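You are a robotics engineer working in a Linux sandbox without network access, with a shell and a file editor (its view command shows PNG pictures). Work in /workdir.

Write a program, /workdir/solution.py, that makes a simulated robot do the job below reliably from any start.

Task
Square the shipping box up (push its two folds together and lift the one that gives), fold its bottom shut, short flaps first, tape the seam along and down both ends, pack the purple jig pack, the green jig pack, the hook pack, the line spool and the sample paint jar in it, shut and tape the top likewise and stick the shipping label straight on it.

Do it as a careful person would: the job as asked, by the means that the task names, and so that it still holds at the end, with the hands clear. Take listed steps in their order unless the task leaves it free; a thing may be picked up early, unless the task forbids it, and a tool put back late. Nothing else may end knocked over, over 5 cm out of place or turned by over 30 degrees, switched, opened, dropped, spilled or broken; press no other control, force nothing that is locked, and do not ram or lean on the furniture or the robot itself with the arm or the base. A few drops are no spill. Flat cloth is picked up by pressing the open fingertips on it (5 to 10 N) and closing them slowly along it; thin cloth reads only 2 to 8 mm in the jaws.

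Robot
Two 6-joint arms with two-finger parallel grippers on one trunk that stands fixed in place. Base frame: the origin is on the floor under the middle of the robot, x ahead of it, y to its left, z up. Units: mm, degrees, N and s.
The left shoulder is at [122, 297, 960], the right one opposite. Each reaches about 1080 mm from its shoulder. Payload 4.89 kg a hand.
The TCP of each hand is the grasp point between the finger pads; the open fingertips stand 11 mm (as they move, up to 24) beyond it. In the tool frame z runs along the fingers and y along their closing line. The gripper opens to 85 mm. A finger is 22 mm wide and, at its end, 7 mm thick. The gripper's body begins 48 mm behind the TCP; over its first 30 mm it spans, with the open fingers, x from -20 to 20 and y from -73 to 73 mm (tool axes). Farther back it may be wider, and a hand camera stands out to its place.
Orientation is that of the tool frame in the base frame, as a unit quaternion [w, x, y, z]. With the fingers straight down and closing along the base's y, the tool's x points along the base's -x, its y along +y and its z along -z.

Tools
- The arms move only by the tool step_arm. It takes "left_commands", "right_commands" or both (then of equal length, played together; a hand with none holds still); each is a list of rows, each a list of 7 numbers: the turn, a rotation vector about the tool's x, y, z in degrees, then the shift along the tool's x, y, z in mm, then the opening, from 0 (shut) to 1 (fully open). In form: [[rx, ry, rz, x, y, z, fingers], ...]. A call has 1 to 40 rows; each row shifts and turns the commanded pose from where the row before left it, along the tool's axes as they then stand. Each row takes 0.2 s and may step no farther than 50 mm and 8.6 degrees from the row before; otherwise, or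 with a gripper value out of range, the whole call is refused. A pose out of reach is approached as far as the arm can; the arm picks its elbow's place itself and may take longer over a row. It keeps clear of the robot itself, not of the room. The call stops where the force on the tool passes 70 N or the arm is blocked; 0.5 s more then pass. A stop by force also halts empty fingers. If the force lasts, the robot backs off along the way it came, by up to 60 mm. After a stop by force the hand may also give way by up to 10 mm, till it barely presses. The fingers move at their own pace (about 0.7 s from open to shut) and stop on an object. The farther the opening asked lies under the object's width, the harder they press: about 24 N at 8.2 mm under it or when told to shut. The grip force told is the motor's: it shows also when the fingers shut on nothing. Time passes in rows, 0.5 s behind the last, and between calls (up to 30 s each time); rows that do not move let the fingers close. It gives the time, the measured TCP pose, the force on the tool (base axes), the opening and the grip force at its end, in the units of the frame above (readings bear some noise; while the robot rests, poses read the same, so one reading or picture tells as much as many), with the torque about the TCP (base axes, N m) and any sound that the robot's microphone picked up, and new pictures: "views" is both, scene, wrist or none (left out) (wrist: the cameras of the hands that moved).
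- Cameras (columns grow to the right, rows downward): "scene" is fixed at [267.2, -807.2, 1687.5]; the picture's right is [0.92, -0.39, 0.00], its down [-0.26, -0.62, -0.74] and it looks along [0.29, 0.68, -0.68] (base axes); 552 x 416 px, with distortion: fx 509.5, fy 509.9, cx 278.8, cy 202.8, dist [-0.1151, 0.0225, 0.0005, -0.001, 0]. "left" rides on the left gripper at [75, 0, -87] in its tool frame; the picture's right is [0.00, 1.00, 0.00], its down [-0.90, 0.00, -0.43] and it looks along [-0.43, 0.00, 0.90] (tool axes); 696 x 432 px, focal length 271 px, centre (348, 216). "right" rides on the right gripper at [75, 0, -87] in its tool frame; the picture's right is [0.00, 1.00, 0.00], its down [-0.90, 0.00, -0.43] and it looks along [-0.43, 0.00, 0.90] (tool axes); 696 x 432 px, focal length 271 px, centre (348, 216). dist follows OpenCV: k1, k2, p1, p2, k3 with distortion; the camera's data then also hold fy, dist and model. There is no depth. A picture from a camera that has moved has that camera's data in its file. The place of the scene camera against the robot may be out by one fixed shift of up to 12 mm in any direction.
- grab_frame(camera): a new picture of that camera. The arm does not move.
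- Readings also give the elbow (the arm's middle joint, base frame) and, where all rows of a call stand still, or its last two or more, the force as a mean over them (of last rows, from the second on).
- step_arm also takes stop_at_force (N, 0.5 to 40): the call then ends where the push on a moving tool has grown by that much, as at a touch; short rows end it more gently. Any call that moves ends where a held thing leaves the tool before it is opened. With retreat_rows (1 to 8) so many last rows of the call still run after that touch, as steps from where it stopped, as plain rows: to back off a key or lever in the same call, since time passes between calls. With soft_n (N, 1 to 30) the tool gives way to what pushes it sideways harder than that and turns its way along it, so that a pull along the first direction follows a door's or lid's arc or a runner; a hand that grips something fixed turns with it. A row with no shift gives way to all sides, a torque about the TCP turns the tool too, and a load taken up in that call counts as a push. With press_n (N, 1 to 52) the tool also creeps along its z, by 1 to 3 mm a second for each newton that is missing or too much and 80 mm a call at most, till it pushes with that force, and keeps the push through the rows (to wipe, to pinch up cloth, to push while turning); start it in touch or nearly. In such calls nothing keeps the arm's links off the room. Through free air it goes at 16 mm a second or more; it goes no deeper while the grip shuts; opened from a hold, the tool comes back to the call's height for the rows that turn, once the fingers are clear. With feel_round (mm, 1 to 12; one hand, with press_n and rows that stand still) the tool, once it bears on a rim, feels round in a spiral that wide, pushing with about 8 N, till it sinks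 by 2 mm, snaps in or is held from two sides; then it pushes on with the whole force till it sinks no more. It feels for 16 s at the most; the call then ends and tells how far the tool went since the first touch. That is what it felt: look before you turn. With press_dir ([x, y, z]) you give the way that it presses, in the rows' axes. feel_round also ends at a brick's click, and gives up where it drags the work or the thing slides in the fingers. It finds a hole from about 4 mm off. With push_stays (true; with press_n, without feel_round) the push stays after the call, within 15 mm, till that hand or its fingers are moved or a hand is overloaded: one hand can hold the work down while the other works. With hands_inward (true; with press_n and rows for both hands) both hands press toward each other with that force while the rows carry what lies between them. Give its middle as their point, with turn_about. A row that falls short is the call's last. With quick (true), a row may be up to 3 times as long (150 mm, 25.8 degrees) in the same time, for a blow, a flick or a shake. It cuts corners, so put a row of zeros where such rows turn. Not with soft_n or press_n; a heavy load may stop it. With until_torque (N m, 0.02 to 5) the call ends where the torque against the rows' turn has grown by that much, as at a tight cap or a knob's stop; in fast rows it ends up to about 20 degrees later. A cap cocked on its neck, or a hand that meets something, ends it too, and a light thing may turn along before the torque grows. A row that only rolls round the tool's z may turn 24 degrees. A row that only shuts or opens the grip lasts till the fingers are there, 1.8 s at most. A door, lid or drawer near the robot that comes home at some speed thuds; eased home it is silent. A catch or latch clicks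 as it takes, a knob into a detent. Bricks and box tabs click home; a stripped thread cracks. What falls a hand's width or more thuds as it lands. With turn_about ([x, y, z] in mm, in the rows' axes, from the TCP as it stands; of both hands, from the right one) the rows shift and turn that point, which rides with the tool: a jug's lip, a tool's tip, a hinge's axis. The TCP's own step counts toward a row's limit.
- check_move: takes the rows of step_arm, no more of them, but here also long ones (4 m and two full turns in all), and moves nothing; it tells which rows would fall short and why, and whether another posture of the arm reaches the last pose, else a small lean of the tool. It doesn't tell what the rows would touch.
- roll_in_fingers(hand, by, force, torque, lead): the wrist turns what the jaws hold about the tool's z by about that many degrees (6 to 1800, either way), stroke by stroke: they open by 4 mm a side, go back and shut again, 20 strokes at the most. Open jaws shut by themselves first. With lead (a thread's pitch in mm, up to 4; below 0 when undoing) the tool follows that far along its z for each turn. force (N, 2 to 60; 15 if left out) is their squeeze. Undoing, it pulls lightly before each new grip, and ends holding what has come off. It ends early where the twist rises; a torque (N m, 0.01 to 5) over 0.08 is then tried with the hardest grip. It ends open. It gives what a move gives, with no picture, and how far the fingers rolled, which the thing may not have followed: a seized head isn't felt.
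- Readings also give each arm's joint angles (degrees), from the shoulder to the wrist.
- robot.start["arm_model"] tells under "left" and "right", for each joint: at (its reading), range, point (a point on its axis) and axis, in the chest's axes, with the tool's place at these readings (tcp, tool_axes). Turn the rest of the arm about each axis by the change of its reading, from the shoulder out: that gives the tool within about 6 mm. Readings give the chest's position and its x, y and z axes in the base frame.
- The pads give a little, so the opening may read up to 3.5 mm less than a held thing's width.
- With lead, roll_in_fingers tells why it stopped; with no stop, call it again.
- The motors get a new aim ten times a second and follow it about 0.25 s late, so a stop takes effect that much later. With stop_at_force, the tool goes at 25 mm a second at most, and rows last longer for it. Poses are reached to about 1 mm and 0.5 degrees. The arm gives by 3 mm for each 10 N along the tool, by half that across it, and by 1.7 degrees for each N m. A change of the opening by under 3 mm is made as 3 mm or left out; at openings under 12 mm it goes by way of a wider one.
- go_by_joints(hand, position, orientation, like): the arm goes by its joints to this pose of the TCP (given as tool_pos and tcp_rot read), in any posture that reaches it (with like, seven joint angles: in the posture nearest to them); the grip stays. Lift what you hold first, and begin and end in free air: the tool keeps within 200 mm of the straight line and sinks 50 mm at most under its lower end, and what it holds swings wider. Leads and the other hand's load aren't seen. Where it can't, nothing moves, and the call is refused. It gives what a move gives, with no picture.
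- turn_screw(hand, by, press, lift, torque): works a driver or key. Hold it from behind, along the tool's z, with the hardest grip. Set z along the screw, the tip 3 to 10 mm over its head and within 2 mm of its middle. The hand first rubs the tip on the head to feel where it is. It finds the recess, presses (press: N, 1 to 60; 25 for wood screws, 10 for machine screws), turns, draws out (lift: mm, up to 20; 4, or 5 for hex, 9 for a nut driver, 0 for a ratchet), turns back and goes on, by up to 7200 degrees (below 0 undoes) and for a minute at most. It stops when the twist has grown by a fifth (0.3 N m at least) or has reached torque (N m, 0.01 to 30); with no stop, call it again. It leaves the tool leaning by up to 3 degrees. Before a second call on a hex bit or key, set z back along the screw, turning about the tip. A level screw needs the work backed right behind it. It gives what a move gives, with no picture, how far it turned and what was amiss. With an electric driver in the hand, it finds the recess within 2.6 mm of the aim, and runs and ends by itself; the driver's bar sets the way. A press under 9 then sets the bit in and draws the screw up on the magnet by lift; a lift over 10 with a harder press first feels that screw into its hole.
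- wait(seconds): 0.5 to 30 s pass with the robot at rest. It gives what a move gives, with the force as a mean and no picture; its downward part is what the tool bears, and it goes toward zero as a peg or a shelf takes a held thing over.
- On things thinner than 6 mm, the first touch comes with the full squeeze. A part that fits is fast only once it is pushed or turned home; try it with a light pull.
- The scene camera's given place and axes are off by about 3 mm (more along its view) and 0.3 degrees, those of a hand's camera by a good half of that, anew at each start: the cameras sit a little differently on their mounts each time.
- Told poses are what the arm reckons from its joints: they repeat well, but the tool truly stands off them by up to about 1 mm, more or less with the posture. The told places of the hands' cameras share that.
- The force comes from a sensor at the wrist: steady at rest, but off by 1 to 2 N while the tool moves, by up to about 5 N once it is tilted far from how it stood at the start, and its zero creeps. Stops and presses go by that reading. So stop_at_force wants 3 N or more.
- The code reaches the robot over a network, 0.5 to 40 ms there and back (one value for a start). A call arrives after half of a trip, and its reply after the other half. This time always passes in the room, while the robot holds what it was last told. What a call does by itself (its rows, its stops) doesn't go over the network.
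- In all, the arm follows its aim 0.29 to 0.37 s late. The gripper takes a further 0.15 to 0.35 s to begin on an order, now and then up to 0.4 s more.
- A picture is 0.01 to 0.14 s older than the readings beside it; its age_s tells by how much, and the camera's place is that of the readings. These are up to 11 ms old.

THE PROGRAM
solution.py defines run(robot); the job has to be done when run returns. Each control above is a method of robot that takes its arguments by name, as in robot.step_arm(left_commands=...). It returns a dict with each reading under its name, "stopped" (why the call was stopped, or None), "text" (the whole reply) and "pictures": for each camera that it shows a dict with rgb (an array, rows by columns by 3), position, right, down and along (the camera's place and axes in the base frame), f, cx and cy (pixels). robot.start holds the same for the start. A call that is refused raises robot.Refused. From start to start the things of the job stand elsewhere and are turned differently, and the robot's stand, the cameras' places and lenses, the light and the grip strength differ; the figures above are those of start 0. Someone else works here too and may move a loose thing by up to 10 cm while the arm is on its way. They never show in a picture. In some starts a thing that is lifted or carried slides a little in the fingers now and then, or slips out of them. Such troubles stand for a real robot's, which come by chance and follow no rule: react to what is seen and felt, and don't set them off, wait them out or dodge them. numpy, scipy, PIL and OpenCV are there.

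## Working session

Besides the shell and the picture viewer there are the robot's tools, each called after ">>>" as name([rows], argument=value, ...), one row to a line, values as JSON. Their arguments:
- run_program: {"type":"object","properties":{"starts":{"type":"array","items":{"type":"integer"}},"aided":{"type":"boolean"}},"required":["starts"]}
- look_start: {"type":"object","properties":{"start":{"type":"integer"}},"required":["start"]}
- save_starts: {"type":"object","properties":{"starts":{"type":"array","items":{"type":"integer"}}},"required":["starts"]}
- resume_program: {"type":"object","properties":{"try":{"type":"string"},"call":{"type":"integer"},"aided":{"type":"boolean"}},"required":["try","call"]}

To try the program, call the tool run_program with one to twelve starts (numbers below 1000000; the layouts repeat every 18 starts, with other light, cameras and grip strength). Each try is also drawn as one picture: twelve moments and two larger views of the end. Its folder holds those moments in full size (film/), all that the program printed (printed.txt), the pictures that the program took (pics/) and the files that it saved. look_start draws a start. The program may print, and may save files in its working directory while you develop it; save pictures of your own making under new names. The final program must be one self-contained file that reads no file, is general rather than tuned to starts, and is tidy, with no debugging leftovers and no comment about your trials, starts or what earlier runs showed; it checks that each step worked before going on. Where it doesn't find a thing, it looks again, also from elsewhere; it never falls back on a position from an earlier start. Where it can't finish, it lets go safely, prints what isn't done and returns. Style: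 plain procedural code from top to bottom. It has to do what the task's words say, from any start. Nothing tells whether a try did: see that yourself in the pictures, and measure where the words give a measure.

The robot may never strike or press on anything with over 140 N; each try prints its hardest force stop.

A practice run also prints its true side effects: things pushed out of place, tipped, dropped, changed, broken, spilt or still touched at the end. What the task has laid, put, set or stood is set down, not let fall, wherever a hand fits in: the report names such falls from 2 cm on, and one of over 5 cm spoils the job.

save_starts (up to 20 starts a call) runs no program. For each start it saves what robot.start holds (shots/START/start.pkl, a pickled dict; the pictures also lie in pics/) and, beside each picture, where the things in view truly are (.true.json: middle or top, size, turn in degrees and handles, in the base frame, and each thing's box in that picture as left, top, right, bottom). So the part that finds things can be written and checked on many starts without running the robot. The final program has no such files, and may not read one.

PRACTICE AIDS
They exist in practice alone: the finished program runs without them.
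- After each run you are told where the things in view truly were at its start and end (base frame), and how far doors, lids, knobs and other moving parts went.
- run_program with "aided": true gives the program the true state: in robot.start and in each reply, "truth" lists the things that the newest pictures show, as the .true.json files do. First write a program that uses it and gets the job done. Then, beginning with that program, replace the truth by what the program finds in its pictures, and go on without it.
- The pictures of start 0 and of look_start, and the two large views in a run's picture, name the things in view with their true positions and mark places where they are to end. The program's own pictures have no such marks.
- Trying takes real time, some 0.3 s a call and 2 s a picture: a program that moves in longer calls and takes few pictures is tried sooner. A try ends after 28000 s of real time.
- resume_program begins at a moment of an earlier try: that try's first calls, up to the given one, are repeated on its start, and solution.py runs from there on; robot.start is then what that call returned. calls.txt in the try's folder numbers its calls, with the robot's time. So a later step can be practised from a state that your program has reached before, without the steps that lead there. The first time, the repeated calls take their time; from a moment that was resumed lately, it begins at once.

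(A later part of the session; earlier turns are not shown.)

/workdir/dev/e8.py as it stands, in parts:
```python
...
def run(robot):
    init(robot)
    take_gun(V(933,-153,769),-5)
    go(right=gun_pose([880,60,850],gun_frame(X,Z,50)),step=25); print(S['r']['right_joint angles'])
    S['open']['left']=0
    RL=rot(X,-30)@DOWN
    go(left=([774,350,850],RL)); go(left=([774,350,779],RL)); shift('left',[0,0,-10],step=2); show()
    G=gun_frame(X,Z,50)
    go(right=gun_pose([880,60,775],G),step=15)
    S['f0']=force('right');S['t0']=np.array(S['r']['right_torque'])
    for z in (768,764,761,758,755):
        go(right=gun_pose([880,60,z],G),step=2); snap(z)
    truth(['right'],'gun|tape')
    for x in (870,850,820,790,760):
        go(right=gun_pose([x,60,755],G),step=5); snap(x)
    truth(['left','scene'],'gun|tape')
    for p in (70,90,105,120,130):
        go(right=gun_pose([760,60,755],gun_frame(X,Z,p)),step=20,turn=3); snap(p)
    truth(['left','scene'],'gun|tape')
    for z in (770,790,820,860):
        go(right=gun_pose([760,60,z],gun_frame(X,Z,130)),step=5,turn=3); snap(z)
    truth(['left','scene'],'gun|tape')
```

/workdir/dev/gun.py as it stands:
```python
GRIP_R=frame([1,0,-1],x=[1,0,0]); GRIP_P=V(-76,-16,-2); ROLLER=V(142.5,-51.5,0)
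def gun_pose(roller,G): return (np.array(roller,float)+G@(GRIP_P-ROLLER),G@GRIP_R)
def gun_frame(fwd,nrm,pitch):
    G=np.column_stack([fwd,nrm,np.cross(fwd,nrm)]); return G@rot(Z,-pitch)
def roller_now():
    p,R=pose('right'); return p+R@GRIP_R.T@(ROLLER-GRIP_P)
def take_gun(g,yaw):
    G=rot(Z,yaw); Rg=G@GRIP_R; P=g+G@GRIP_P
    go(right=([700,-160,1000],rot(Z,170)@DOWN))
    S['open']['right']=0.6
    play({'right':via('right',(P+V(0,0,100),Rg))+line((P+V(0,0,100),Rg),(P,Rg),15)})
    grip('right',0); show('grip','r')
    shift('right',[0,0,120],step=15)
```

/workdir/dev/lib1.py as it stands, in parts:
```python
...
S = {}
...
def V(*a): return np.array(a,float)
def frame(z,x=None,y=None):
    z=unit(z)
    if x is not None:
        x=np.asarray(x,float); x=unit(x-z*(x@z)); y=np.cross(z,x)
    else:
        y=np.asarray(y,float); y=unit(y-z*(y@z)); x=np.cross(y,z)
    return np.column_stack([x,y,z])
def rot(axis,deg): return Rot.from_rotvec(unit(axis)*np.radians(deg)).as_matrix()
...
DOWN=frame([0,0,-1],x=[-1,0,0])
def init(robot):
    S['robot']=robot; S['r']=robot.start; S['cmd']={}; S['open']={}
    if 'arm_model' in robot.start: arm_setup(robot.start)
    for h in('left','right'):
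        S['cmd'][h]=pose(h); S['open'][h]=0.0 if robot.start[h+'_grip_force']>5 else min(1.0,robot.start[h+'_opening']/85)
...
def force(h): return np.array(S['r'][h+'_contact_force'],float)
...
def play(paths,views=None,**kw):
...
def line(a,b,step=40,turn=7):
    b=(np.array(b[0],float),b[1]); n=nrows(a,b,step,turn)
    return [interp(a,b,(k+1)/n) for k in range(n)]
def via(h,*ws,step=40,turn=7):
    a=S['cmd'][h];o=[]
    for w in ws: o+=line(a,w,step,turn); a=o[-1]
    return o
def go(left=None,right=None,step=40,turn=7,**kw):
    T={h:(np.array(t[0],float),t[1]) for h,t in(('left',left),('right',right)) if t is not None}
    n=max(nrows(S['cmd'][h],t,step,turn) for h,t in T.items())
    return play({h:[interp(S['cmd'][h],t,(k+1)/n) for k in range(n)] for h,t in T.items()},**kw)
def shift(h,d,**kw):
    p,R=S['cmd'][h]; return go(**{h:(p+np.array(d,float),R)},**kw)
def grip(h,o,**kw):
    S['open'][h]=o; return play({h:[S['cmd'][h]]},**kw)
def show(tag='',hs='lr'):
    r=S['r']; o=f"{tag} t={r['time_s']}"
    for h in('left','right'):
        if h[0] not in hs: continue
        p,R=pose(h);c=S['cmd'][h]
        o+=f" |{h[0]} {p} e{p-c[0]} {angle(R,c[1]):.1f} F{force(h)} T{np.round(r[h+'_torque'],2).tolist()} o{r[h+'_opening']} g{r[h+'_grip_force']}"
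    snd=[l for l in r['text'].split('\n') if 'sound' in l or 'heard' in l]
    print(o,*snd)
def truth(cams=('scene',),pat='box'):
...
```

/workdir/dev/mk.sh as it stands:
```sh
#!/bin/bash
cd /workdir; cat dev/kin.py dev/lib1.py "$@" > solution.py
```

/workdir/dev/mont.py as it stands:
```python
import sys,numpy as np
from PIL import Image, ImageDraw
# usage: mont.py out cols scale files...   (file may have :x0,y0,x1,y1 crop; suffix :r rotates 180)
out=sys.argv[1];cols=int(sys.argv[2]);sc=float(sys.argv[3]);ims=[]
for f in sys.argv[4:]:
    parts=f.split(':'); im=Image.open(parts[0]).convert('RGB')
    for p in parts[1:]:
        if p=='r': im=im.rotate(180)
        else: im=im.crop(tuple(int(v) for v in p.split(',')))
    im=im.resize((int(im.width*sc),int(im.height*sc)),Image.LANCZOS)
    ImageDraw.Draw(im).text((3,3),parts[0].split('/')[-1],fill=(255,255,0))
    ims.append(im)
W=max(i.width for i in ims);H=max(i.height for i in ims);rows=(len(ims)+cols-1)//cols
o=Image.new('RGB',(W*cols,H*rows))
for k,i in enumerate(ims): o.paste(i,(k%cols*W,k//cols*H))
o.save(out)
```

View /tmp/a.png

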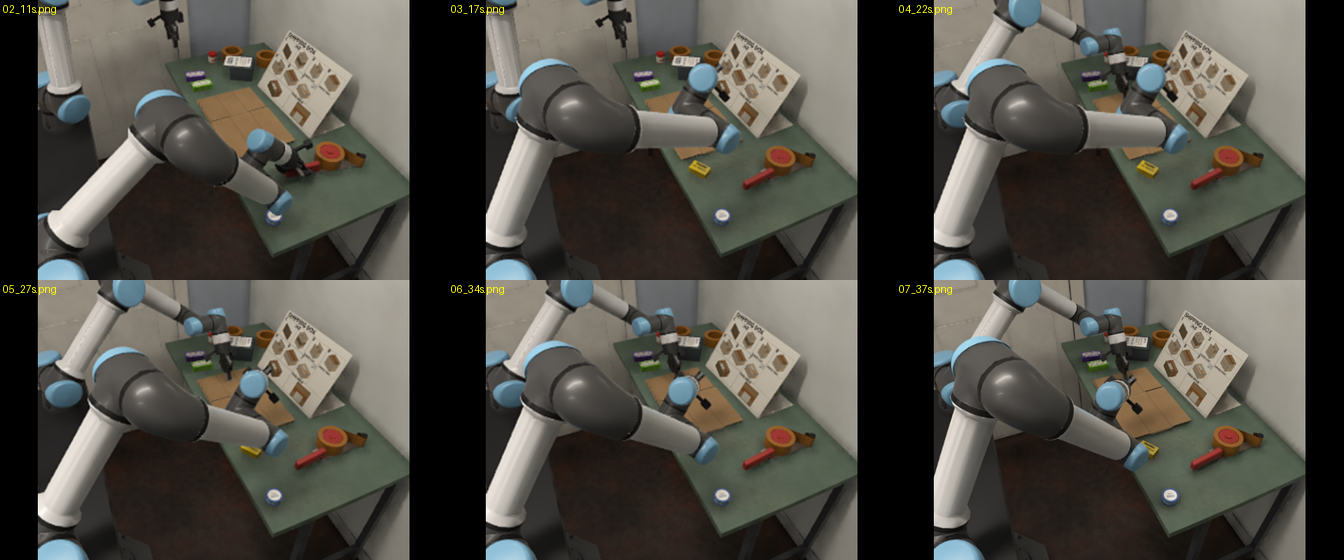

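```bash
cd /workdir; cat > dev/e9.py <<'E'
def run(robot):
    init(robot)
    go(right=([700,-160,1000],rot(Z,170)@DOWN))
    g,yaw=V(933,-153,769),-5
    for tilt,gu,gw,st in ((45,-76,-2,15),(45,-76,-2,8),(45,-76,-4,15),(45,-60,-3,15),(52,-60,-3,15),(45,-50,-3,15)):
        G=rot(Z,yaw); a=np.radians(tilt); Rg=G@frame([np.sin(a),0,-np.cos(a)],x=[1,0,0]); P=g+G@V(gu,-16,gw)
        S['open']['right']=0.6
        play({'right':via('right',(P+V(0,0,100),Rg))+line((P+V(0,0,100),Rg),(P,Rg),15)})
        print('==',tilt,gu,gw,st,force('right'))
        grip('right',0); show('grip','r')
        shift('right',[0,0,15],step=st,views='wrist'); show('15','r'); truth([None],'gun')
        shift('right',[0,0,90],step=st,views='wrist'); show('105','r'); truth([None],'gun')
        go(right=(P,Rg),step=15); grip('right',0.6); shift('right',[0,0,100],views='wrist')
        t=truth([None],'gun')['red tape gun']; g=V(*t['centre']); yaw=t['yaw']
E
dev/mk.sh dev/gun.py dev/e9.py
```

```text
(no output)
```

>>> run_program(starts=[0], aided=true)

```text
start 0: the program ran to its end; ended at 80 s after 43 calls; force stops 0; side effects: none; picture: runs/012_start0/film.png
truly, at the start (base frame, mm): shipping box middle [774.0, 290.0, 742.0], turned -90.0 degrees; jig pack middle [697.0, 589.0, 754.0], turned 168.0 degrees; shipping box inside top [734.0, 290.0, 833.0], turned -90.0 degrees; jig pack middle [698.0, 499.0, 754.0], turned -4.0 degrees; hook pack middle [681.0, -78.0, 752.0], turned -58.0 degrees; line spool middle [656.0, -291.0, 752.0], turned 163.0 degrees; sample paint jar middle [837.0, 708.0, 767.0], turned 7.0 degrees; shipping label middle [909.0, 542.0, 815.0], turned -121.0 degrees; shipping box left bottom flap middle [687.0, 320.0, 749.0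], turned to 0.0 degrees (shut 90.0, open 0.0); shipping box front bottom flap middle [683.0, 290.0, 742.0], turned to 0.0 degrees (shut 90.0, open 0.0); shipping box back bottom flap middle [683.0, 110.0, 752.0], turned to 0.0 degrees (shut 90.0, open 0.0); shipping box right bottom flap middle [687.0, 80.0, 745.0], turned to -0.0 degrees (shut 90.0, open 0.0); shipping box left wall middle [774.0, 320.0, 749.0], turned to 2.0 degrees (shut 90.0, open 0.0); label feeder middle [924.0, 533.0, 777.0], turned -121.0 degrees; shipping box right wall middle [774.0, 80.0, 745.0], turned to 2.0 degrees (shut 90.0, open 0.0); shipping box back wall middle [774.0, 110.0, 752.0], turned to 178.0 degrees (shut 90.0, open 0.0)
truly, at the end (base frame, mm): shipping box middle [774.0, 290.0, 742.0], turned -90.0 degrees; jig pack middle [697.0, 589.0, 754.0], turned 168.0 degrees; shipping box inside top [734.0, 290.0, 833.0], turned -90.0 degrees; jig pack middle [698.0, 499.0, 754.0], turned -4.0 degrees; line spool middle [656.0, -291.0, 752.0], turned 163.0 degrees; sample paint jar middle [837.0, 708.0, 767.0], turned 7.0 degrees; shipping label middle [909.0, 542.0, 815.0], turned -121.0 degrees; red tape gun middle [935.0, -150.0, 769.0], turned -7.0 degrees; shipping box right top flap middle [861.0, 80.0, 745.0], turned to -0.0 degrees (shut 90.0, open 0.0); shipping box back top flap middle [865.0, 110.0, 752.0], turned to 0.0 degrees (shut 90.0, open 0.0); shipping box back wall middle [774.0, 110.0, 752.0], turned to 178.0 degrees (shut 90.0, open 0.0); shipping box left bottom flap middle [687.0, 320.0, 749.0], turned to 0.0 degrees (shut 90.0, open 0.0); shipping box back bottom flap middle [683.0, 110.0, 752.0], turned to 0.0 degrees (shut 90.0, open 0.0); shipping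 box front bottom flap middle [683.0, 290.0, 742.0], turned to 0.0 degrees (shut 90.0, open 0.0); shipping box left wall middle [774.0, 320.0, 749.0], turned to 2.0 degrees (shut 90.0, open 0.0); shipping leaflet middle [1060.0, 202.0, 873.0], turned -87.0 degrees
truly, parts that move: shipping box left bottom flap turns from 90 (shut) to 0 (open) degrees: 0 at the start, 0 to 0 on the way, 0 at the end; shipping box front bottom flap turns from 90 (shut) to 0 (open) degrees: 0 at the start, 0 to 0 on the way, 0 at the end; shipping box back bottom flap turns from 90 (shut) to 0 (open) degrees: 0 at the start, 0 to 0 on the way, 0 at the end; shipping box right bottom flap turns from 90 (shut) to 0 (open) degrees: -0 at the start, -0 to -0 on the way, -0 at the end; shipping box left wall turns from 90 (shut) to 0 (open) degrees: 2 at the start, 2 to 2 on the way, 2 at the end; shipping box right wall turns from 90 (shut) to 0 (open) degrees: 2 at the start, 2 to 2 on the way, 2 at the end; shipping box back wall turns from 90 (shut) to 0 (open) degrees: 178 at the start, 178 to 178 on the way, 178 at the end; shipping box right top flap turns from 90 (shut) to 0 (open) degrees: -0 at the start, -0 to -0 on the way, -0 at the end
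1.7  0.6  1.3] T[0.15, 0.08, -0.06] o23.7 g23.4
15 t=24.8 |r [ 855.8 -161.1  782.1] e[-1.1  0.2  0.1] 0.7 F[ 1.   0.9 -4.3] T[-0.12, 0.44, -0.14] o23.7 g23.1
   TRUTH red tape gun:[933.0, -152.0, 784.0] y-6 t0
105 t=27.9 |r [ 856.9 -161.1  871.9] e[ 0.   0.2 -0.1] 0.3 F[ 1.1  0.8 -4.9] T[-0.11, 0.42, -0.14] o23.7 g23.4
   TRUTH red tape gun:[934.0, -152.0, 874.0] y-6 t0
   TRUTH red tape gun:[933.0, -151.0, 769.0] y-6 t0
== 45 -76 -4 15 [ 0.9  1.  -0.1]
grip t=37.2 |r [ 855.5 -159.   765.3] e[-0.2 -0.   0.3] 0.3 F[-0.2  0.1  0. ] T[0.02, 0.05, -0.14] o24.3 g22.4
15 t=38.2 |r [ 855.4 -158.8  780.6] e[-0.3  0.2  0.6] 0.8 F[ 1.2  0.9 -4.5] T[-0.12, 0.44, -0.15] o24.3 g23.2
   TRUTH red tape gun:[933.0, -151.0, 784.0] y-6 t1
105 t=40.1 |r [ 855.4 -159.3  869.9] e[-0.3 -0.3 -0.1] 0.3 F[ 0.7  1.1 -4.5] T[-0.13, 0.4, -0.16] o24.3 g23.1
   TRUTH red tape gun:[933.0, -151.0, 873.0] y-6 t0
   TRUTH red tape gun:[933.0, -150.0, 769.0] y-6 t0
== 45 -60 -3 15 [ 0.5  1.3 -0.5]
grip t=49.1 |r [ 871.2 -159.7  766.5] e[-0.5 -0.1  0.5] 0.3 F[ 0.2  1.1 -0.5] T[-0.07, -0.1, -0.04] o23.7 g23.1
15 t=50.2 |r [ 871.2 -159.6  781. ] e[-0.5  0.   0. ] 0.6 F[ 0.6  0.6 -5. ] T[-0.09, 0.27, -0.11] o23.7 g23.3
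   TRUTH red tape gun:[933.0, -150.0, 783.0] y-7 t0
105 t=52.1 |r [ 871.2 -159.9  871.2] e[-0.5 -0.3  0.2] 0.5 F[ 1.3  0.9 -4.9] T[-0.13, 0.37, -0.15] o23.7 g22.9
   TRUTH red tape gun:[933.0, -150.0, 874.0] y-7 t0
   TRUTH red tape gun:[933.0, -150.0, 769.0] y-7 t0
== 52 -60 -3 15 [0.6 0.9 1.8]
grip t=60.9 |r [ 870.6 -158.4  767.5] e[-0.9  0.2  1.5] 0.5 F[0.3 0.7 1.9] T[0.1, 0.29, -0.17] o27.5 g21.8
15 t=61.8 |r [ 870.7 -158.6  779.7] e[-0.8 -0.  -1.3] 1.0 F[ 0.8  0.4 -4.3] T[-0.06, 0.33, -0.11] o27.5 g22.1
   TRUTH red tape gun:[934.0, -150.0, 781.0] y-7 t0
105 t=63.7 |r [ 871.1 -159.1  870.9] e[-0.4 -0.5 -0.1] 0.5 F[ 0.8  1.  -4.6] T[-0.12, 0.34, -0.19] o27.5 g21.3
   TRUTH red tape gun:[935.0, -150.0, 872.0] y-7 t0
   TRUTH red tape gun:[935.0, -150.0, 769.0] y-7 t0
== 45 -50 -3 15 [ 1.1  1.3 -0.1]
grip t=72.5 |r [ 883.2 -159.6  766.6] e[-0.2  0.2  0.6] 0.2 F[ 1.  -0.1  1.1] T[0.03, 0.23, -0.21] o23.7 g23.2
15 t=73.3 |r [ 883.1 -160.   780.7] e[-0.3 -0.2 -0.3] 0.6 F[ 0.9  1.  -4.5] T[-0.13, 0.3, -0.16] o23.7 g23.4
   TRUTH red tape gun:[935.0, -150.0, 783.0] y-7 t0
105 t=75.2 |r [ 882.8 -160.   870.5] e[-0.6 -0.2 -0.5] 0.1 F[ 1.1  0.5 -4.4] T[-0.08, 0.36, -0.1] o23.7 g22.9
   TRUTH red tape gun:[935.0, -150.0, 873.0] y-7 t0
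   TRUTH red tape gun:[935.0, -150.0, 769.0] y-7 t0
```

```bash
cd /workdir; head -8 runs/012_start0/printed.txt | cut -c1-200; sed -i 's/GRIP_P=V(-76,-16,-2)/GRIP_P=V(-55,-16,-3)/' dev/gun.py
python3 - <<'E'
s=open('dev/e8.py').read()
s=s.replace('[880,60,','[810,40,').replace('(870,850,820,790,760)','(800,780,750,720,680)').replace('[x,60,','[x,40,').replace('[760,60,','[680,40,')
open('dev/e8.py','w').write(s)
E
dev/mk.sh dev/gun.py dev/e8.py
```

```text
== 45 -76 -2 15 [1.  1.1 0. ]
grip t=11.3 |r [ 855.4 -162.   767.4] e[-0.5  0.3  0.4] 0.3 F[1.6 0.2 0. ] T[-0.03, 0.12, -0.21] o23.0 g23.8
15 t=12.6 |r [ 854.9 -162.1  781.9] e[-1.   0.2 -0.1] 0.4 F[ 1.1  0.7 -4.3] T[-0.1, 0.47, -0.13] o23.0 g22.8
   TRUTH red tape gun:[933.0, -152.0, 783.0] y-5 t0
105 t=14.5 |r [ 855.9 -162.3  871.7] e[ 0.   0.  -0.3] 0.4 F[ 1.2  0.6 -5.1] T[-0.11, 0.4, -0.13] o23.0 g23.8
   TRUTH red tape gun:[934.0, -153.0, 873.0] y-5 t0
   TRUTH red tape gun:[934.0, -152.0, 769.0] y-5 t0
== 45 -76 -2 8 [ 1.2  0.8 -0.2]
```

>>> run_program(starts=[0], aided=true)

```text
start 0: the program ran to its end; ended at 53 s after 35 calls; force stops 0; side effects: wo carton left is still touched; wo gun is still touched; picture: runs/013_start0/film.png
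truly, at the start (base frame, mm): shipping box middle [774.0, 290.0, 742.0], turned -90.0 degrees; jig pack middle [697.0, 589.0, 754.0], turned 168.0 degrees; shipping box inside top [734.0, 290.0, 833.0], turned -90.0 degrees; jig pack middle [698.0, 499.0, 754.0], turned -4.0 degrees; hook pack middle [681.0, -78.0, 752.0], turned -58.0 degrees; line spool middle [656.0, -291.0, 752.0], turned 163.0 degrees; sample paint jar middle [837.0, 708.0, 767.0], turned 7.0 degrees; shipping label middle [909.0, 542.0, 815.0], turned -121.0 degrees; shipping box left bottom flap middle [687.0, 320.0, 749.0], turned to 0.0 degrees (shut 90.0, open 0.0); shipping box front bottom flap middle [683.0, 290.0, 742.0], turned to 0.0 degrees (shut 90.0, open 0.0); shipping box back bottom flap middle [683.0, 110.0, 752.0], turned to 0.0 degrees (shut 90.0, open 0.0); shipping box right bottom flap middle [687.0, 80.0, 745.0], turned to -0.0 degrees (shut 90.0, open 0.0); shipping box left wall middle [774.0, 320.0, 749.0], turned to 2.0 degrees (shut 90.0, open 0.0); label feeder middle [924.0, 533.0, 777.0], turned -121.0 degrees; shipping box right wall middle [774.0, 80.0, 745.0], turned to 2.0 degrees (shut 90.0, open 0.0); shipping box back wall middle [774.0, 110.0, 752.0], turned to 178.0 degrees (shut 90.0, open 0.0)
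truly, at the end (base frame, mm): shipping box middle [774.0, 290.0, 742.0], turned -90.0 degrees; jig pack middle [697.0, 589.0, 754.0], turned 168.0 degrees; shipping box inside top [735.0, 290.0, 833.0], turned -90.0 degrees; jig pack middle [698.0, 499.0, 754.0], turned -4.0 degrees; hook pack middle [681.0, -78.0, 752.0], turned -58.0 degrees; line spool middle [656.0, -291.0, 752.0], turned 163.0 degrees; sample paint jar middle [837.0, 708.0, 767.0], turned 7.0 degrees; shipping label middle [909.0, 542.0, 815.0], turned -121.0 degrees; shipping box left wall middle [774.0, 320.0, 749.0], turned to 2.0 degrees (shut 90.0, open 0.0); red tape gun middle [802.0, 37.0, 850.0], turned -179.0 degrees; shipping box left bottom flap middle [687.0, 320.0, 749.0], turned to 0.0 degrees (shut 90.0, open 0.0); shipping box left top flap middle [862.0, 320.0, 749.0], turned to 0.0 degrees (shut 90.0, open 0.0); shipping box front bottom flap middle [683.0, 290.0, 742.0], turned to 0.0 degrees (shut 90.0, open 0.0); shipping box back top flap middle [865.0, 110.0, 752.0], turned to 0.0 degrees (shut 90.0, open 0.0); shipping box back wall middle [774.0, 110.0, 752.0], turned to 178.0 degrees (shut 90.0, open 0.0); shipping box right bottom flap middle [686.0, 80.0, 745.0], turned to -0.1 degrees (shut 90.0, open 0.0)
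truly, parts that move: shipping box left bottom flap turns from 90 (shut) to 0 (open) degrees: 0 at the start, 0 to 0 on the way, 0 at the end; shipping box front bottom flap turns from 90 (shut) to 0 (open) degrees: 0 at the start, 0 to 0 on the way, 0 at the end; shipping box back bottom flap turns from 90 (shut) to 0 (open) degrees: 0 at the start, 0 to 0.4 on the way, 0.4 at the end; shipping box right bottom flap turns from 90 (shut) to 0 (open) degrees: -0 at the start, -0.1 to -0 on the way, -0.1 at the end; shipping box left wall turns from 90 (shut) to 0 (open) degrees: 2 at the start, 2 to 2 on the way, 2 at the end; shipping box right wall turns from 90 (shut) to 0 (open) degrees: 2 at the start, 2 to 2 on the way, 2 at the end; shipping box back wall turns from 90 (shut) to 0 (open) degrees: 178 at the start, 178 to 178 on the way, 178 at the end; shipping box right top flap turns from 90 (shut) to 0 (open) degrees: -0 at the start, -0 to -0 on the way, -0 at the end
.0 g19.9 |r [ 709.6   42.8 1024.3] e[-0.6 -0.2  0.2] 0.2 F[-0.5 -0.9 -5.2] T[0.21, 0.15, -0.02] o23.7 g22.5
768 t 25.7 roller [809.2  40.7 768.2] F [0.2 0.5 0.1] T [-0.06, 0.02, -0.02] o 23.7 FL [-2.2 -0.6  6.1]
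764 t 26.7 roller [809.4  40.2 764.8] F [-0.1  0.2  0.6] T [0.01, -0.09, -0.01] o 23.7 FL [-2.  -0.7  6. ]
761 t 27.8 roller [811.   40.8 764.7] F [-0.9  0.5  5.1] T [0.04, -0.45, -0.04] o 23.7 FL [-1.6 -0.4  5.7]
758 t 28.9 roller [812.9  40.4 763.8] F [-1.1  0.5  8.3] T [0.02, -0.72, -0.02] o 23.7 FL [-1.3 -0.7  5.7]
755 t 30.0 roller [813.8  39.6 762.2] F [-1.2  0.7  9. ] T [0.0, -0.83, -0.06] o 23.7 FL [-1.3 -0.7  6.5]
   TRUTH red tape gun:[760.0, 39.0, 904.0] y0 t90
800 t 31.1 roller [805.8  39.3 762.4] F [ 1.  -0.2  8.4] T [0.01, -1.07, 0.0] o 23.7 FL [-1.  -0.5  5.7]
780 t 32.5 roller [784.8  40.4 762.3] F [1.1 0.2 7.4] T [0.02, -1.02, -0.04] o 23.7 FL [-0.9 -0.4  5.6]
750 t 34.4 roller [755.1  40.6 762.4] F [1.4 0.3 7.1] T [0.07, -0.98, 0.03] o 23.7 FL [-1.1 -0.5  5.5]
720 t 36.3 roller [724.8  40.  762.1] F [0.7 0.5 6.7] T [0.1, -1.06, -0.04] o 23.7 FL [-0.7  0.1  5.3]
RESYNC right 4.6 time_s: 38.6
680 t 38.6 roller [683.6  40.5 762. ] F [1.2 0.5 6.3] T [0.07, -0.85, 0.03] o 23.7 FL [-0.8 -0.4  5.7]
   TRUTH red tape gun:[630.0, 39.0, 904.0] y0 t90
70 t 40.9 roller [684.9  42.4 760.1] F [ 0.4  0.8 18. ] T [0.44, -1.18, -0.05] o 23.7 FL [-1.8 -2.  11.4]
90 t 43.0 roller [675.   40.  760.3] F [ 0.6 -1.1 22.5] T [0.07, 0.18, -0.2] o 23.0 FL [-2.3 -2.3 13.3]
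105 t 44.8 roller [669.   40.5 759.7] F [-0.4 -0.6 17.1] T [0.12, 1.16, -0.21] o 23.7 FL [-1.  -1.5 10. ]
120 t 46.5 roller [667.9  40.1 758. ] F [-1.5 -1.1 11.7] T [0.14, 1.1, -0.39] o 24.3 FL [-0.3 -1.1  6.5]
RESYNC right 20.3 time_s: 47.8
130 t 47.8 roller [668.   38.5 758. ] F [-1.2 -1.8 18.6] T [0.04, 0.55, -0.27] o 23.7 FL [-1.8 -1.7 10.8]
   TRUTH red tape gun:[794.0, 35.0, 840.0] y-178 t87
RESYNC right 18.8 time_s: 48.7
770 t 48.7 roller [667.9  38.5 758. ] F [-1.  -1.9 18.7] T [0.07, 0.57, -0.29] o 23.7 FL [-1.5 -1.6 10.9]
RESYNC right 30.1 time_s: 49.8
790 t 49.8 roller [667.   39.5 760.4] F [-2.  -1.9 13.7] T [0.07, 0.69, -0.3] o 23.0 FL [-1.3 -1.7  8.2]
RESYNC right 55.3 time_s: 50.8
820 t 50.8 roller [668.   39.8 761.6] F [-1.1 -0.9  8.1] T [0.08, 0.54, -0.37] o 23.0 FL [ 0.1 -0.5  5.3]
RESYNC right 85.6 time_s: 52.5
860 t 52.5 roller [675.5  42.3 766.5] F [-1.6 -0.5  0.2] T [-0.01, -0.42, -0.32] o 23.0 FL [-0.3 -0.8  5.2]
   TRUTH red tape gun:[802.0, 37.0, 850.0] y-179 t87
```

```bash
cd /workdir; P=runs/013_start0/pics; python3 dev/mont.py /tmp/a.png 2 1.0 $(ls $P/*.png | grep -v 000_ | tail -6)
```

```text
(no output)
```

View /tmp/a.png

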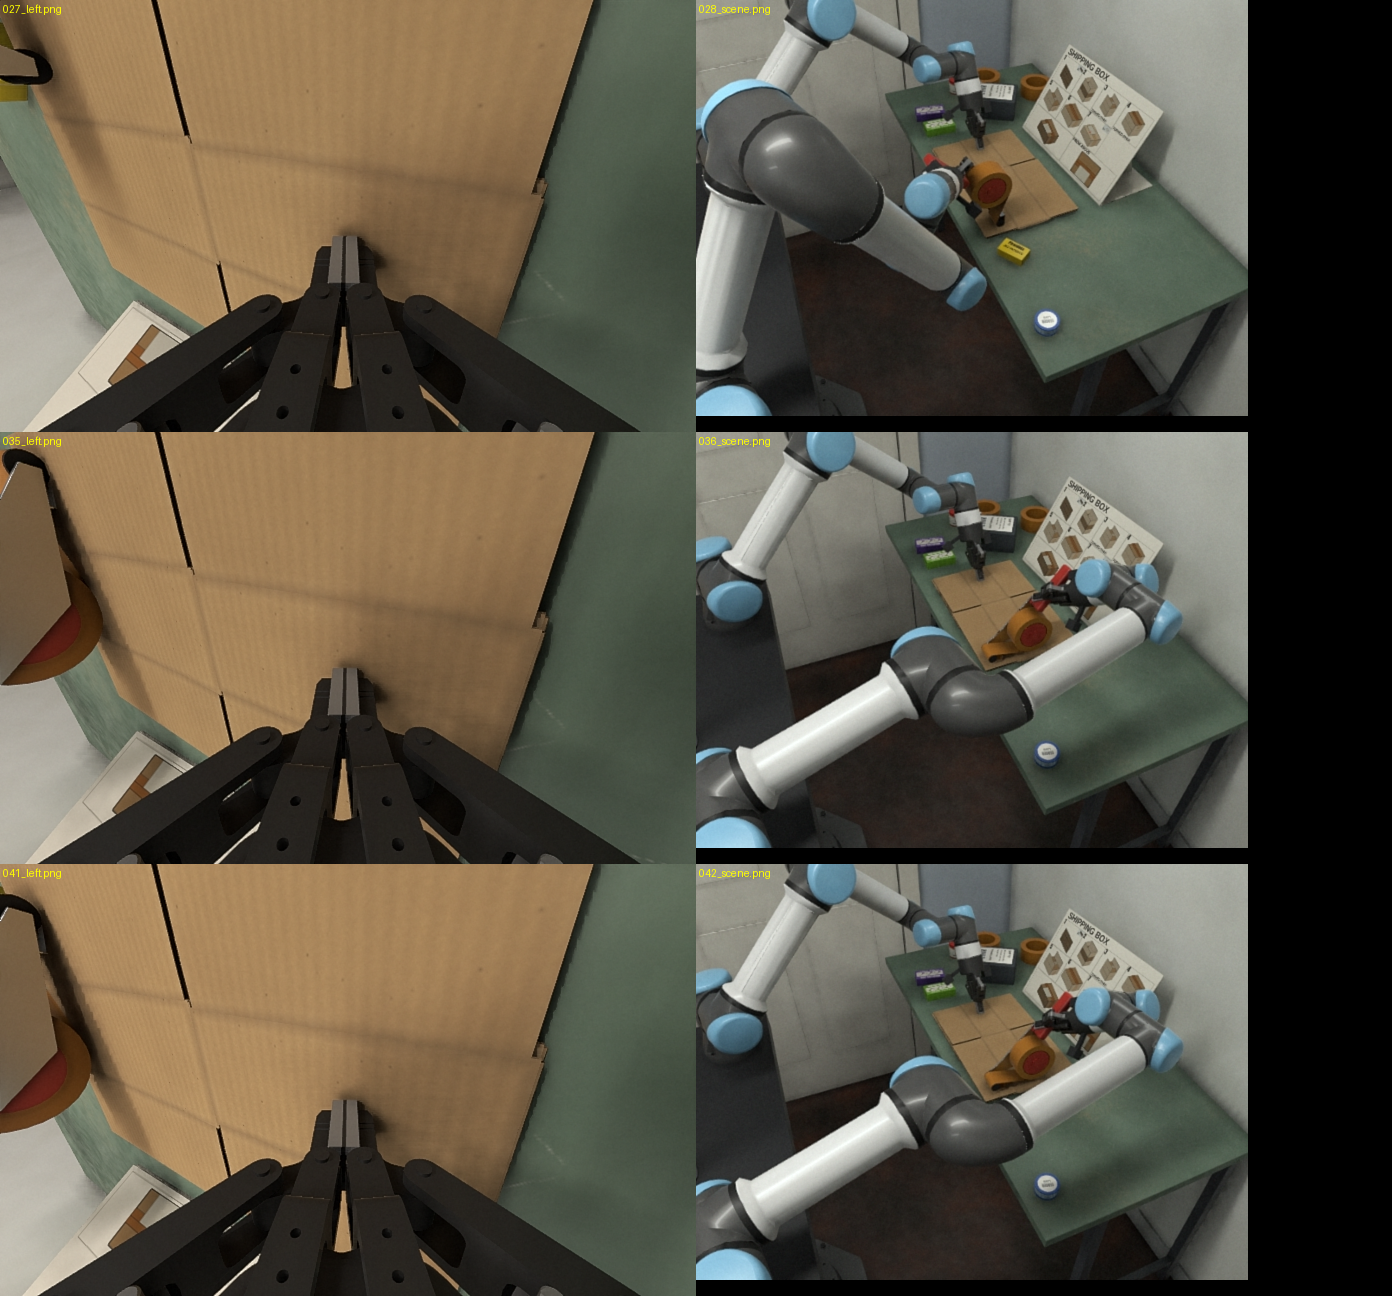

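```bash
cd /workdir
cat > dev/e10.py <<'E'
def tipat(P,R,off): return (np.array(P,float)-R@np.array(off,float),R)
def square(xc,yl,xw,yl2):
    def rp(P,R=DOWN): return tipat(P,R,(0,7,24))
    def lp(P,R=DOWN): return tipat(P,R,(0,-7,24))
    yr=yl-420
    S['open']['left']=0;S['open']['right']=0
    go(right=rp([xc,yr-15,850]),left=lp([xc,yl+15,850]))
    go(right=rp([xc,yr-15,741.5]),left=lp([xc,yl+15,741.5]),step=20)
    go(right=rp([xc,yr-3,741.5]),left=lp([xc,yl+3,741.5]))
    go(right=rp([xc,yr+10,741.5]),left=lp([xc,yl-14,741.5]),step=2); show('sq')
    shift('right',[0,0,18],step=3)
    go(right=rp([xc,yr+2,775]),left=lp([xc,yl,741.5]),step=3); show('ease')
    n=16; Lp=[];Rp=[]
    for k in range(1,n+1):
        f=k/n; t=np.radians(14+46*f); x=xc+(xw-xc)*f; y=yl+(yl2-yl)*f
        Rp.append(rp([x,y-240-180*np.cos(t)-2*np.sin(t),743+180*np.sin(t)-12],DOWN)); Lp.append(lp([x,y,741.5+7*f],rot(X,-36*f)@DOWN))
    play({'right':Rp,'left':Lp}); show('60'); truth(['right'],'wall|box')
    R=rot(X,50)@DOWN; yb=yl2-240
    play({'right':via('right',(S['cmd']['right'][0]+V(0,-30,0),DOWN),rp([xw,yb-130,860],R))}); truth(['left'],'wall')
    for top in (90,95,100):
        go(right=rp([xw,yb-3-117/np.tan(np.radians(top)),860],R),step=10); show(top); truth(['left'],'wall')
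        shift('right',[0,-35,0],step=10); truth(['left'],'wall')
def run(robot):
    init(robot)
    square(774,410,689,300)
    go(right=([500,0,1000],DOWN),left=([689,400,1000],DOWN),views='both'); truth([None])
E
dev/mk.sh dev/gun.py dev/e10.py
```

```text
(no output)
```

>>> run_program(starts=[0], aided=true)

```text
start 0: the program ran to its end; ended at 32 s after 23 calls; force stops 1, the hardest at 77 N; side effects: none; picture: runs/014_start0/film.png
truly, at the start (base frame, mm): shipping box middle [774.0, 290.0, 742.0], turned -90.0 degrees; jig pack middle [697.0, 589.0, 754.0], turned 168.0 degrees; shipping box inside top [734.0, 290.0, 833.0], turned -90.0 degrees; jig pack middle [698.0, 499.0, 754.0], turned -4.0 degrees; hook pack middle [681.0, -78.0, 752.0], turned -58.0 degrees; line spool middle [656.0, -291.0, 752.0], turned 163.0 degrees; sample paint jar middle [837.0, 708.0, 767.0], turned 7.0 degrees; shipping label middle [909.0, 542.0, 815.0], turned -121.0 degrees; shipping box left bottom flap middle [687.0, 320.0, 749.0], turned to 0.0 degrees (shut 90.0, open 0.0); shipping box front bottom flap middle [683.0, 290.0, 742.0], turned to 0.0 degrees (shut 90.0, open 0.0); shipping box back bottom flap middle [683.0, 110.0, 752.0], turned to 0.0 degrees (shut 90.0, open 0.0); shipping box right bottom flap middle [687.0, 80.0, 745.0], turned to -0.0 degrees (shut 90.0, open 0.0); shipping box left wall middle [774.0, 320.0, 749.0], turned to 2.0 degrees (shut 90.0, open 0.0); label feeder middle [924.0, 533.0, 777.0], turned -121.0 degrees; shipping box right wall middle [774.0, 80.0, 745.0], turned to 2.0 degrees (shut 90.0, open 0.0); shipping box back wall middle [774.0, 110.0, 752.0], turned to 178.0 degrees (shut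 90.0, open 0.0)
truly, at the end (base frame, mm): shipping box middle [674.0, 262.0, 742.0], turned -100.0 degrees; jig pack middle [697.0, 589.0, 754.0], turned 168.0 degrees; shipping box inside top [635.0, 268.0, 833.0], turned -100.0 degrees; jig pack middle [653.0, 472.0, 754.0], turned -4.0 degrees; hook pack middle [681.0, -78.0, 752.0], turned -58.0 degrees; line spool middle [656.0, -291.0, 752.0], turned 163.0 degrees; sample paint jar middle [837.0, 708.0, 767.0], turned 7.0 degrees; shipping label middle [909.0, 542.0, 815.0], turned -121.0 degrees; shipping box back bottom flap middle [556.0, 110.0, 807.0], turned to 0.0 degrees (shut 90.0, open 0.0); shipping box right bottom flap middle [553.0, 74.0, 772.0], turned to -0.0 degrees (shut 90.0, open 0.0); shipping box left wall middle [680.0, 297.0, 776.0], turned to 19.8 degrees (shut 90.0, open 0.0); shipping box back wall middle [646.0, 95.0, 807.0], turned to 160.2 degrees (shut 90.0, open 0.0); shipping box left bottom flap middle [594.0, 312.0, 776.0], turned to 0.0 degrees (shut 90.0, open 0.0); shipping box left top flap middle [766.0, 282.0, 776.0], turned to 0.0 degrees (shut 90.0, open 0.0); shipping box right wall middle [640.0, 59.0, 772.0], turned to 19.8 degrees (shut 90.0, open 0.0); shipping box front bottom flap middle [584.0, 277.0, 742.0], turned to 0.0 degrees (shut 90.0, open 0.0)
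truly, parts that move: shipping box left bottom flap turns from 90 (shut) to 0 (open) degrees: 0 at the start, 0 to 0 on the way, 0 at the end; shipping box front bottom flap turns from 90 (shut) to 0 (open) degrees: 0 at the start, 0 to 0 on the way, 0 at the end; shipping box back bottom flap turns from 90 (shut) to 0 (open) degrees: 0 at the start, 0 to 0 on the way, 0 at the end; shipping box right bottom flap turns from 90 (shut) to 0 (open) degrees: -0 at the start, -0 to -0 on the way, -0 at the end; shipping box left wall turns from 90 (shut) to 0 (open) degrees: 2 at the start, 2 to 92.6 on the way, 19.8 at the end; shipping box right wall turns from 90 (shut) to 0 (open) degrees: 2 at the start, 2 to 92.5 on the way, 19.8 at the end; shipping box back wall turns from 90 (shut) to 0 (open) degrees: 178 at the start, 87.5 to 178 on the way, 160.2 at the end; shipping box left top flap turns from 90 (shut) to 0 (open) degrees: 0 at the start, 0 to 0 on the way, 0 at the end
sq t=7.5 |l [774.2 415.  767.1] e[ 0.2 12.   1.6] 1.7 F[-2.1 31.8  1.2] T[0.58, -0.1, 0.02] o0.0 g18.1 |r [776.1 -19.3 765.7] e[  2.1 -12.3   0.2] 1.4 F[  0.3 -33.    1.9] T[-0.35, 0.01, -0.23] o0.0 g19.4
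ease t=11.3 |l [774.5 417.9 766.9] e[0.5 0.9 1.4] 0.3 F[0.3 3.1 1.5] T[0.13, -0.07, 0.03] o0.0 g18.2 |r [773.9 -17.  798.9] e[-0.1 -2.  -0.1] 0.2 F[-0.6 -4.4 -0.6] T[-0.07, -0.07, -0.04] o0.0 g19.3
60 t=15.2 |l [689.4 322.4 764.4] e[0.4 2.6 0.6] 0.4 F[ 0.8  7.7 -1.5] T[0.15, 0.08, -0.12] o0.0 g18.2 |r [690.5 -41.1 914.8] e[ 1.5 -2.4  3.9] 0.2 F[ 0.3 -6.2  6.4] T[0.0, 0.03, -0.02] o0.0 g19.3
   TRUTH shipping box:[690.0, 184.0, 744.0] y-90 t1 back B:0 back wall:120 inside:[650.0, 181.0, 836.0] y-90 tNone left B:0 left T:0 left wall:60 right B:-0 right T:-0 right wall:60
   TRUTH back wall:138 left wall:42 right wall:42
STOP stopped in row 8 (right hand): the force on the tool passed its limit at 77 N (the readings are from after the stop); the commanded pose is now the measured one
90 t=19.7 |l [690.  330.9 764.7] e[ 1.  11.1  0.9] 1.0 F[ 0.   1.5 -2.1] T[0.03, 0.02, -0.06] o0.0 g17.6 |r [694.  -50.6 895.6] e[0. 0. 0.] 0.0 F[-1.5 -3.3 -0.4] T[0.21, -0.09, -0.16] o5.8 g0.1
   TRUTH back wall:122 left wall:58 right wall:58
   TRUTH back wall:146 left wall:34 right wall:34
95 t=24.7 |l [690.2 329.9 765.5] e[ 1.2 10.1  1.7] 0.9 F[ 0.   1.9 -0.5] T[-0.01, 0.05, -0.11] o0.0 g18.0 |r [689.2  43.1 868.9] e[ 0.2 -1.3 -1.2] 0.5 F[-0.3 -3.8 -0.2] T[0.19, 0.0, -0.04] o0.0 g0.1
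   TRUTH back wall:91 left wall:89 right wall:89
   TRUTH back wall:112 left wall:68 right wall:68
100 t=27.9 |l [689.9 331.3 764.9] e[ 0.9 11.5  1.1] 0.3 F[-0.7  7.3 -2.2] T[-0.5, -0.04, -0.13] o0.0 g18.4 |r [689.3  51.3 869.3] e[ 0.3 -3.4 -0.8] 0.6 F[-0.7 -9.8 -0.5] T[0.2, -0.06, -0.1] o0.6 g0.1
   TRUTH back wall:88 left wall:93 right wall:92
   TRUTH back wall:105 left wall:75 right wall:75
RESYNC left 7.5 time_s: 31.6
   TRUTH shipping box:[674.0, 262.0, 742.0] y-100 t0 back B:0 back wall:160 front B:0 inside:[635.0, 268.0, 833.0] y-100 tNone left B:0 left T:0 left wall:20 right B:-0 right wall:20
```

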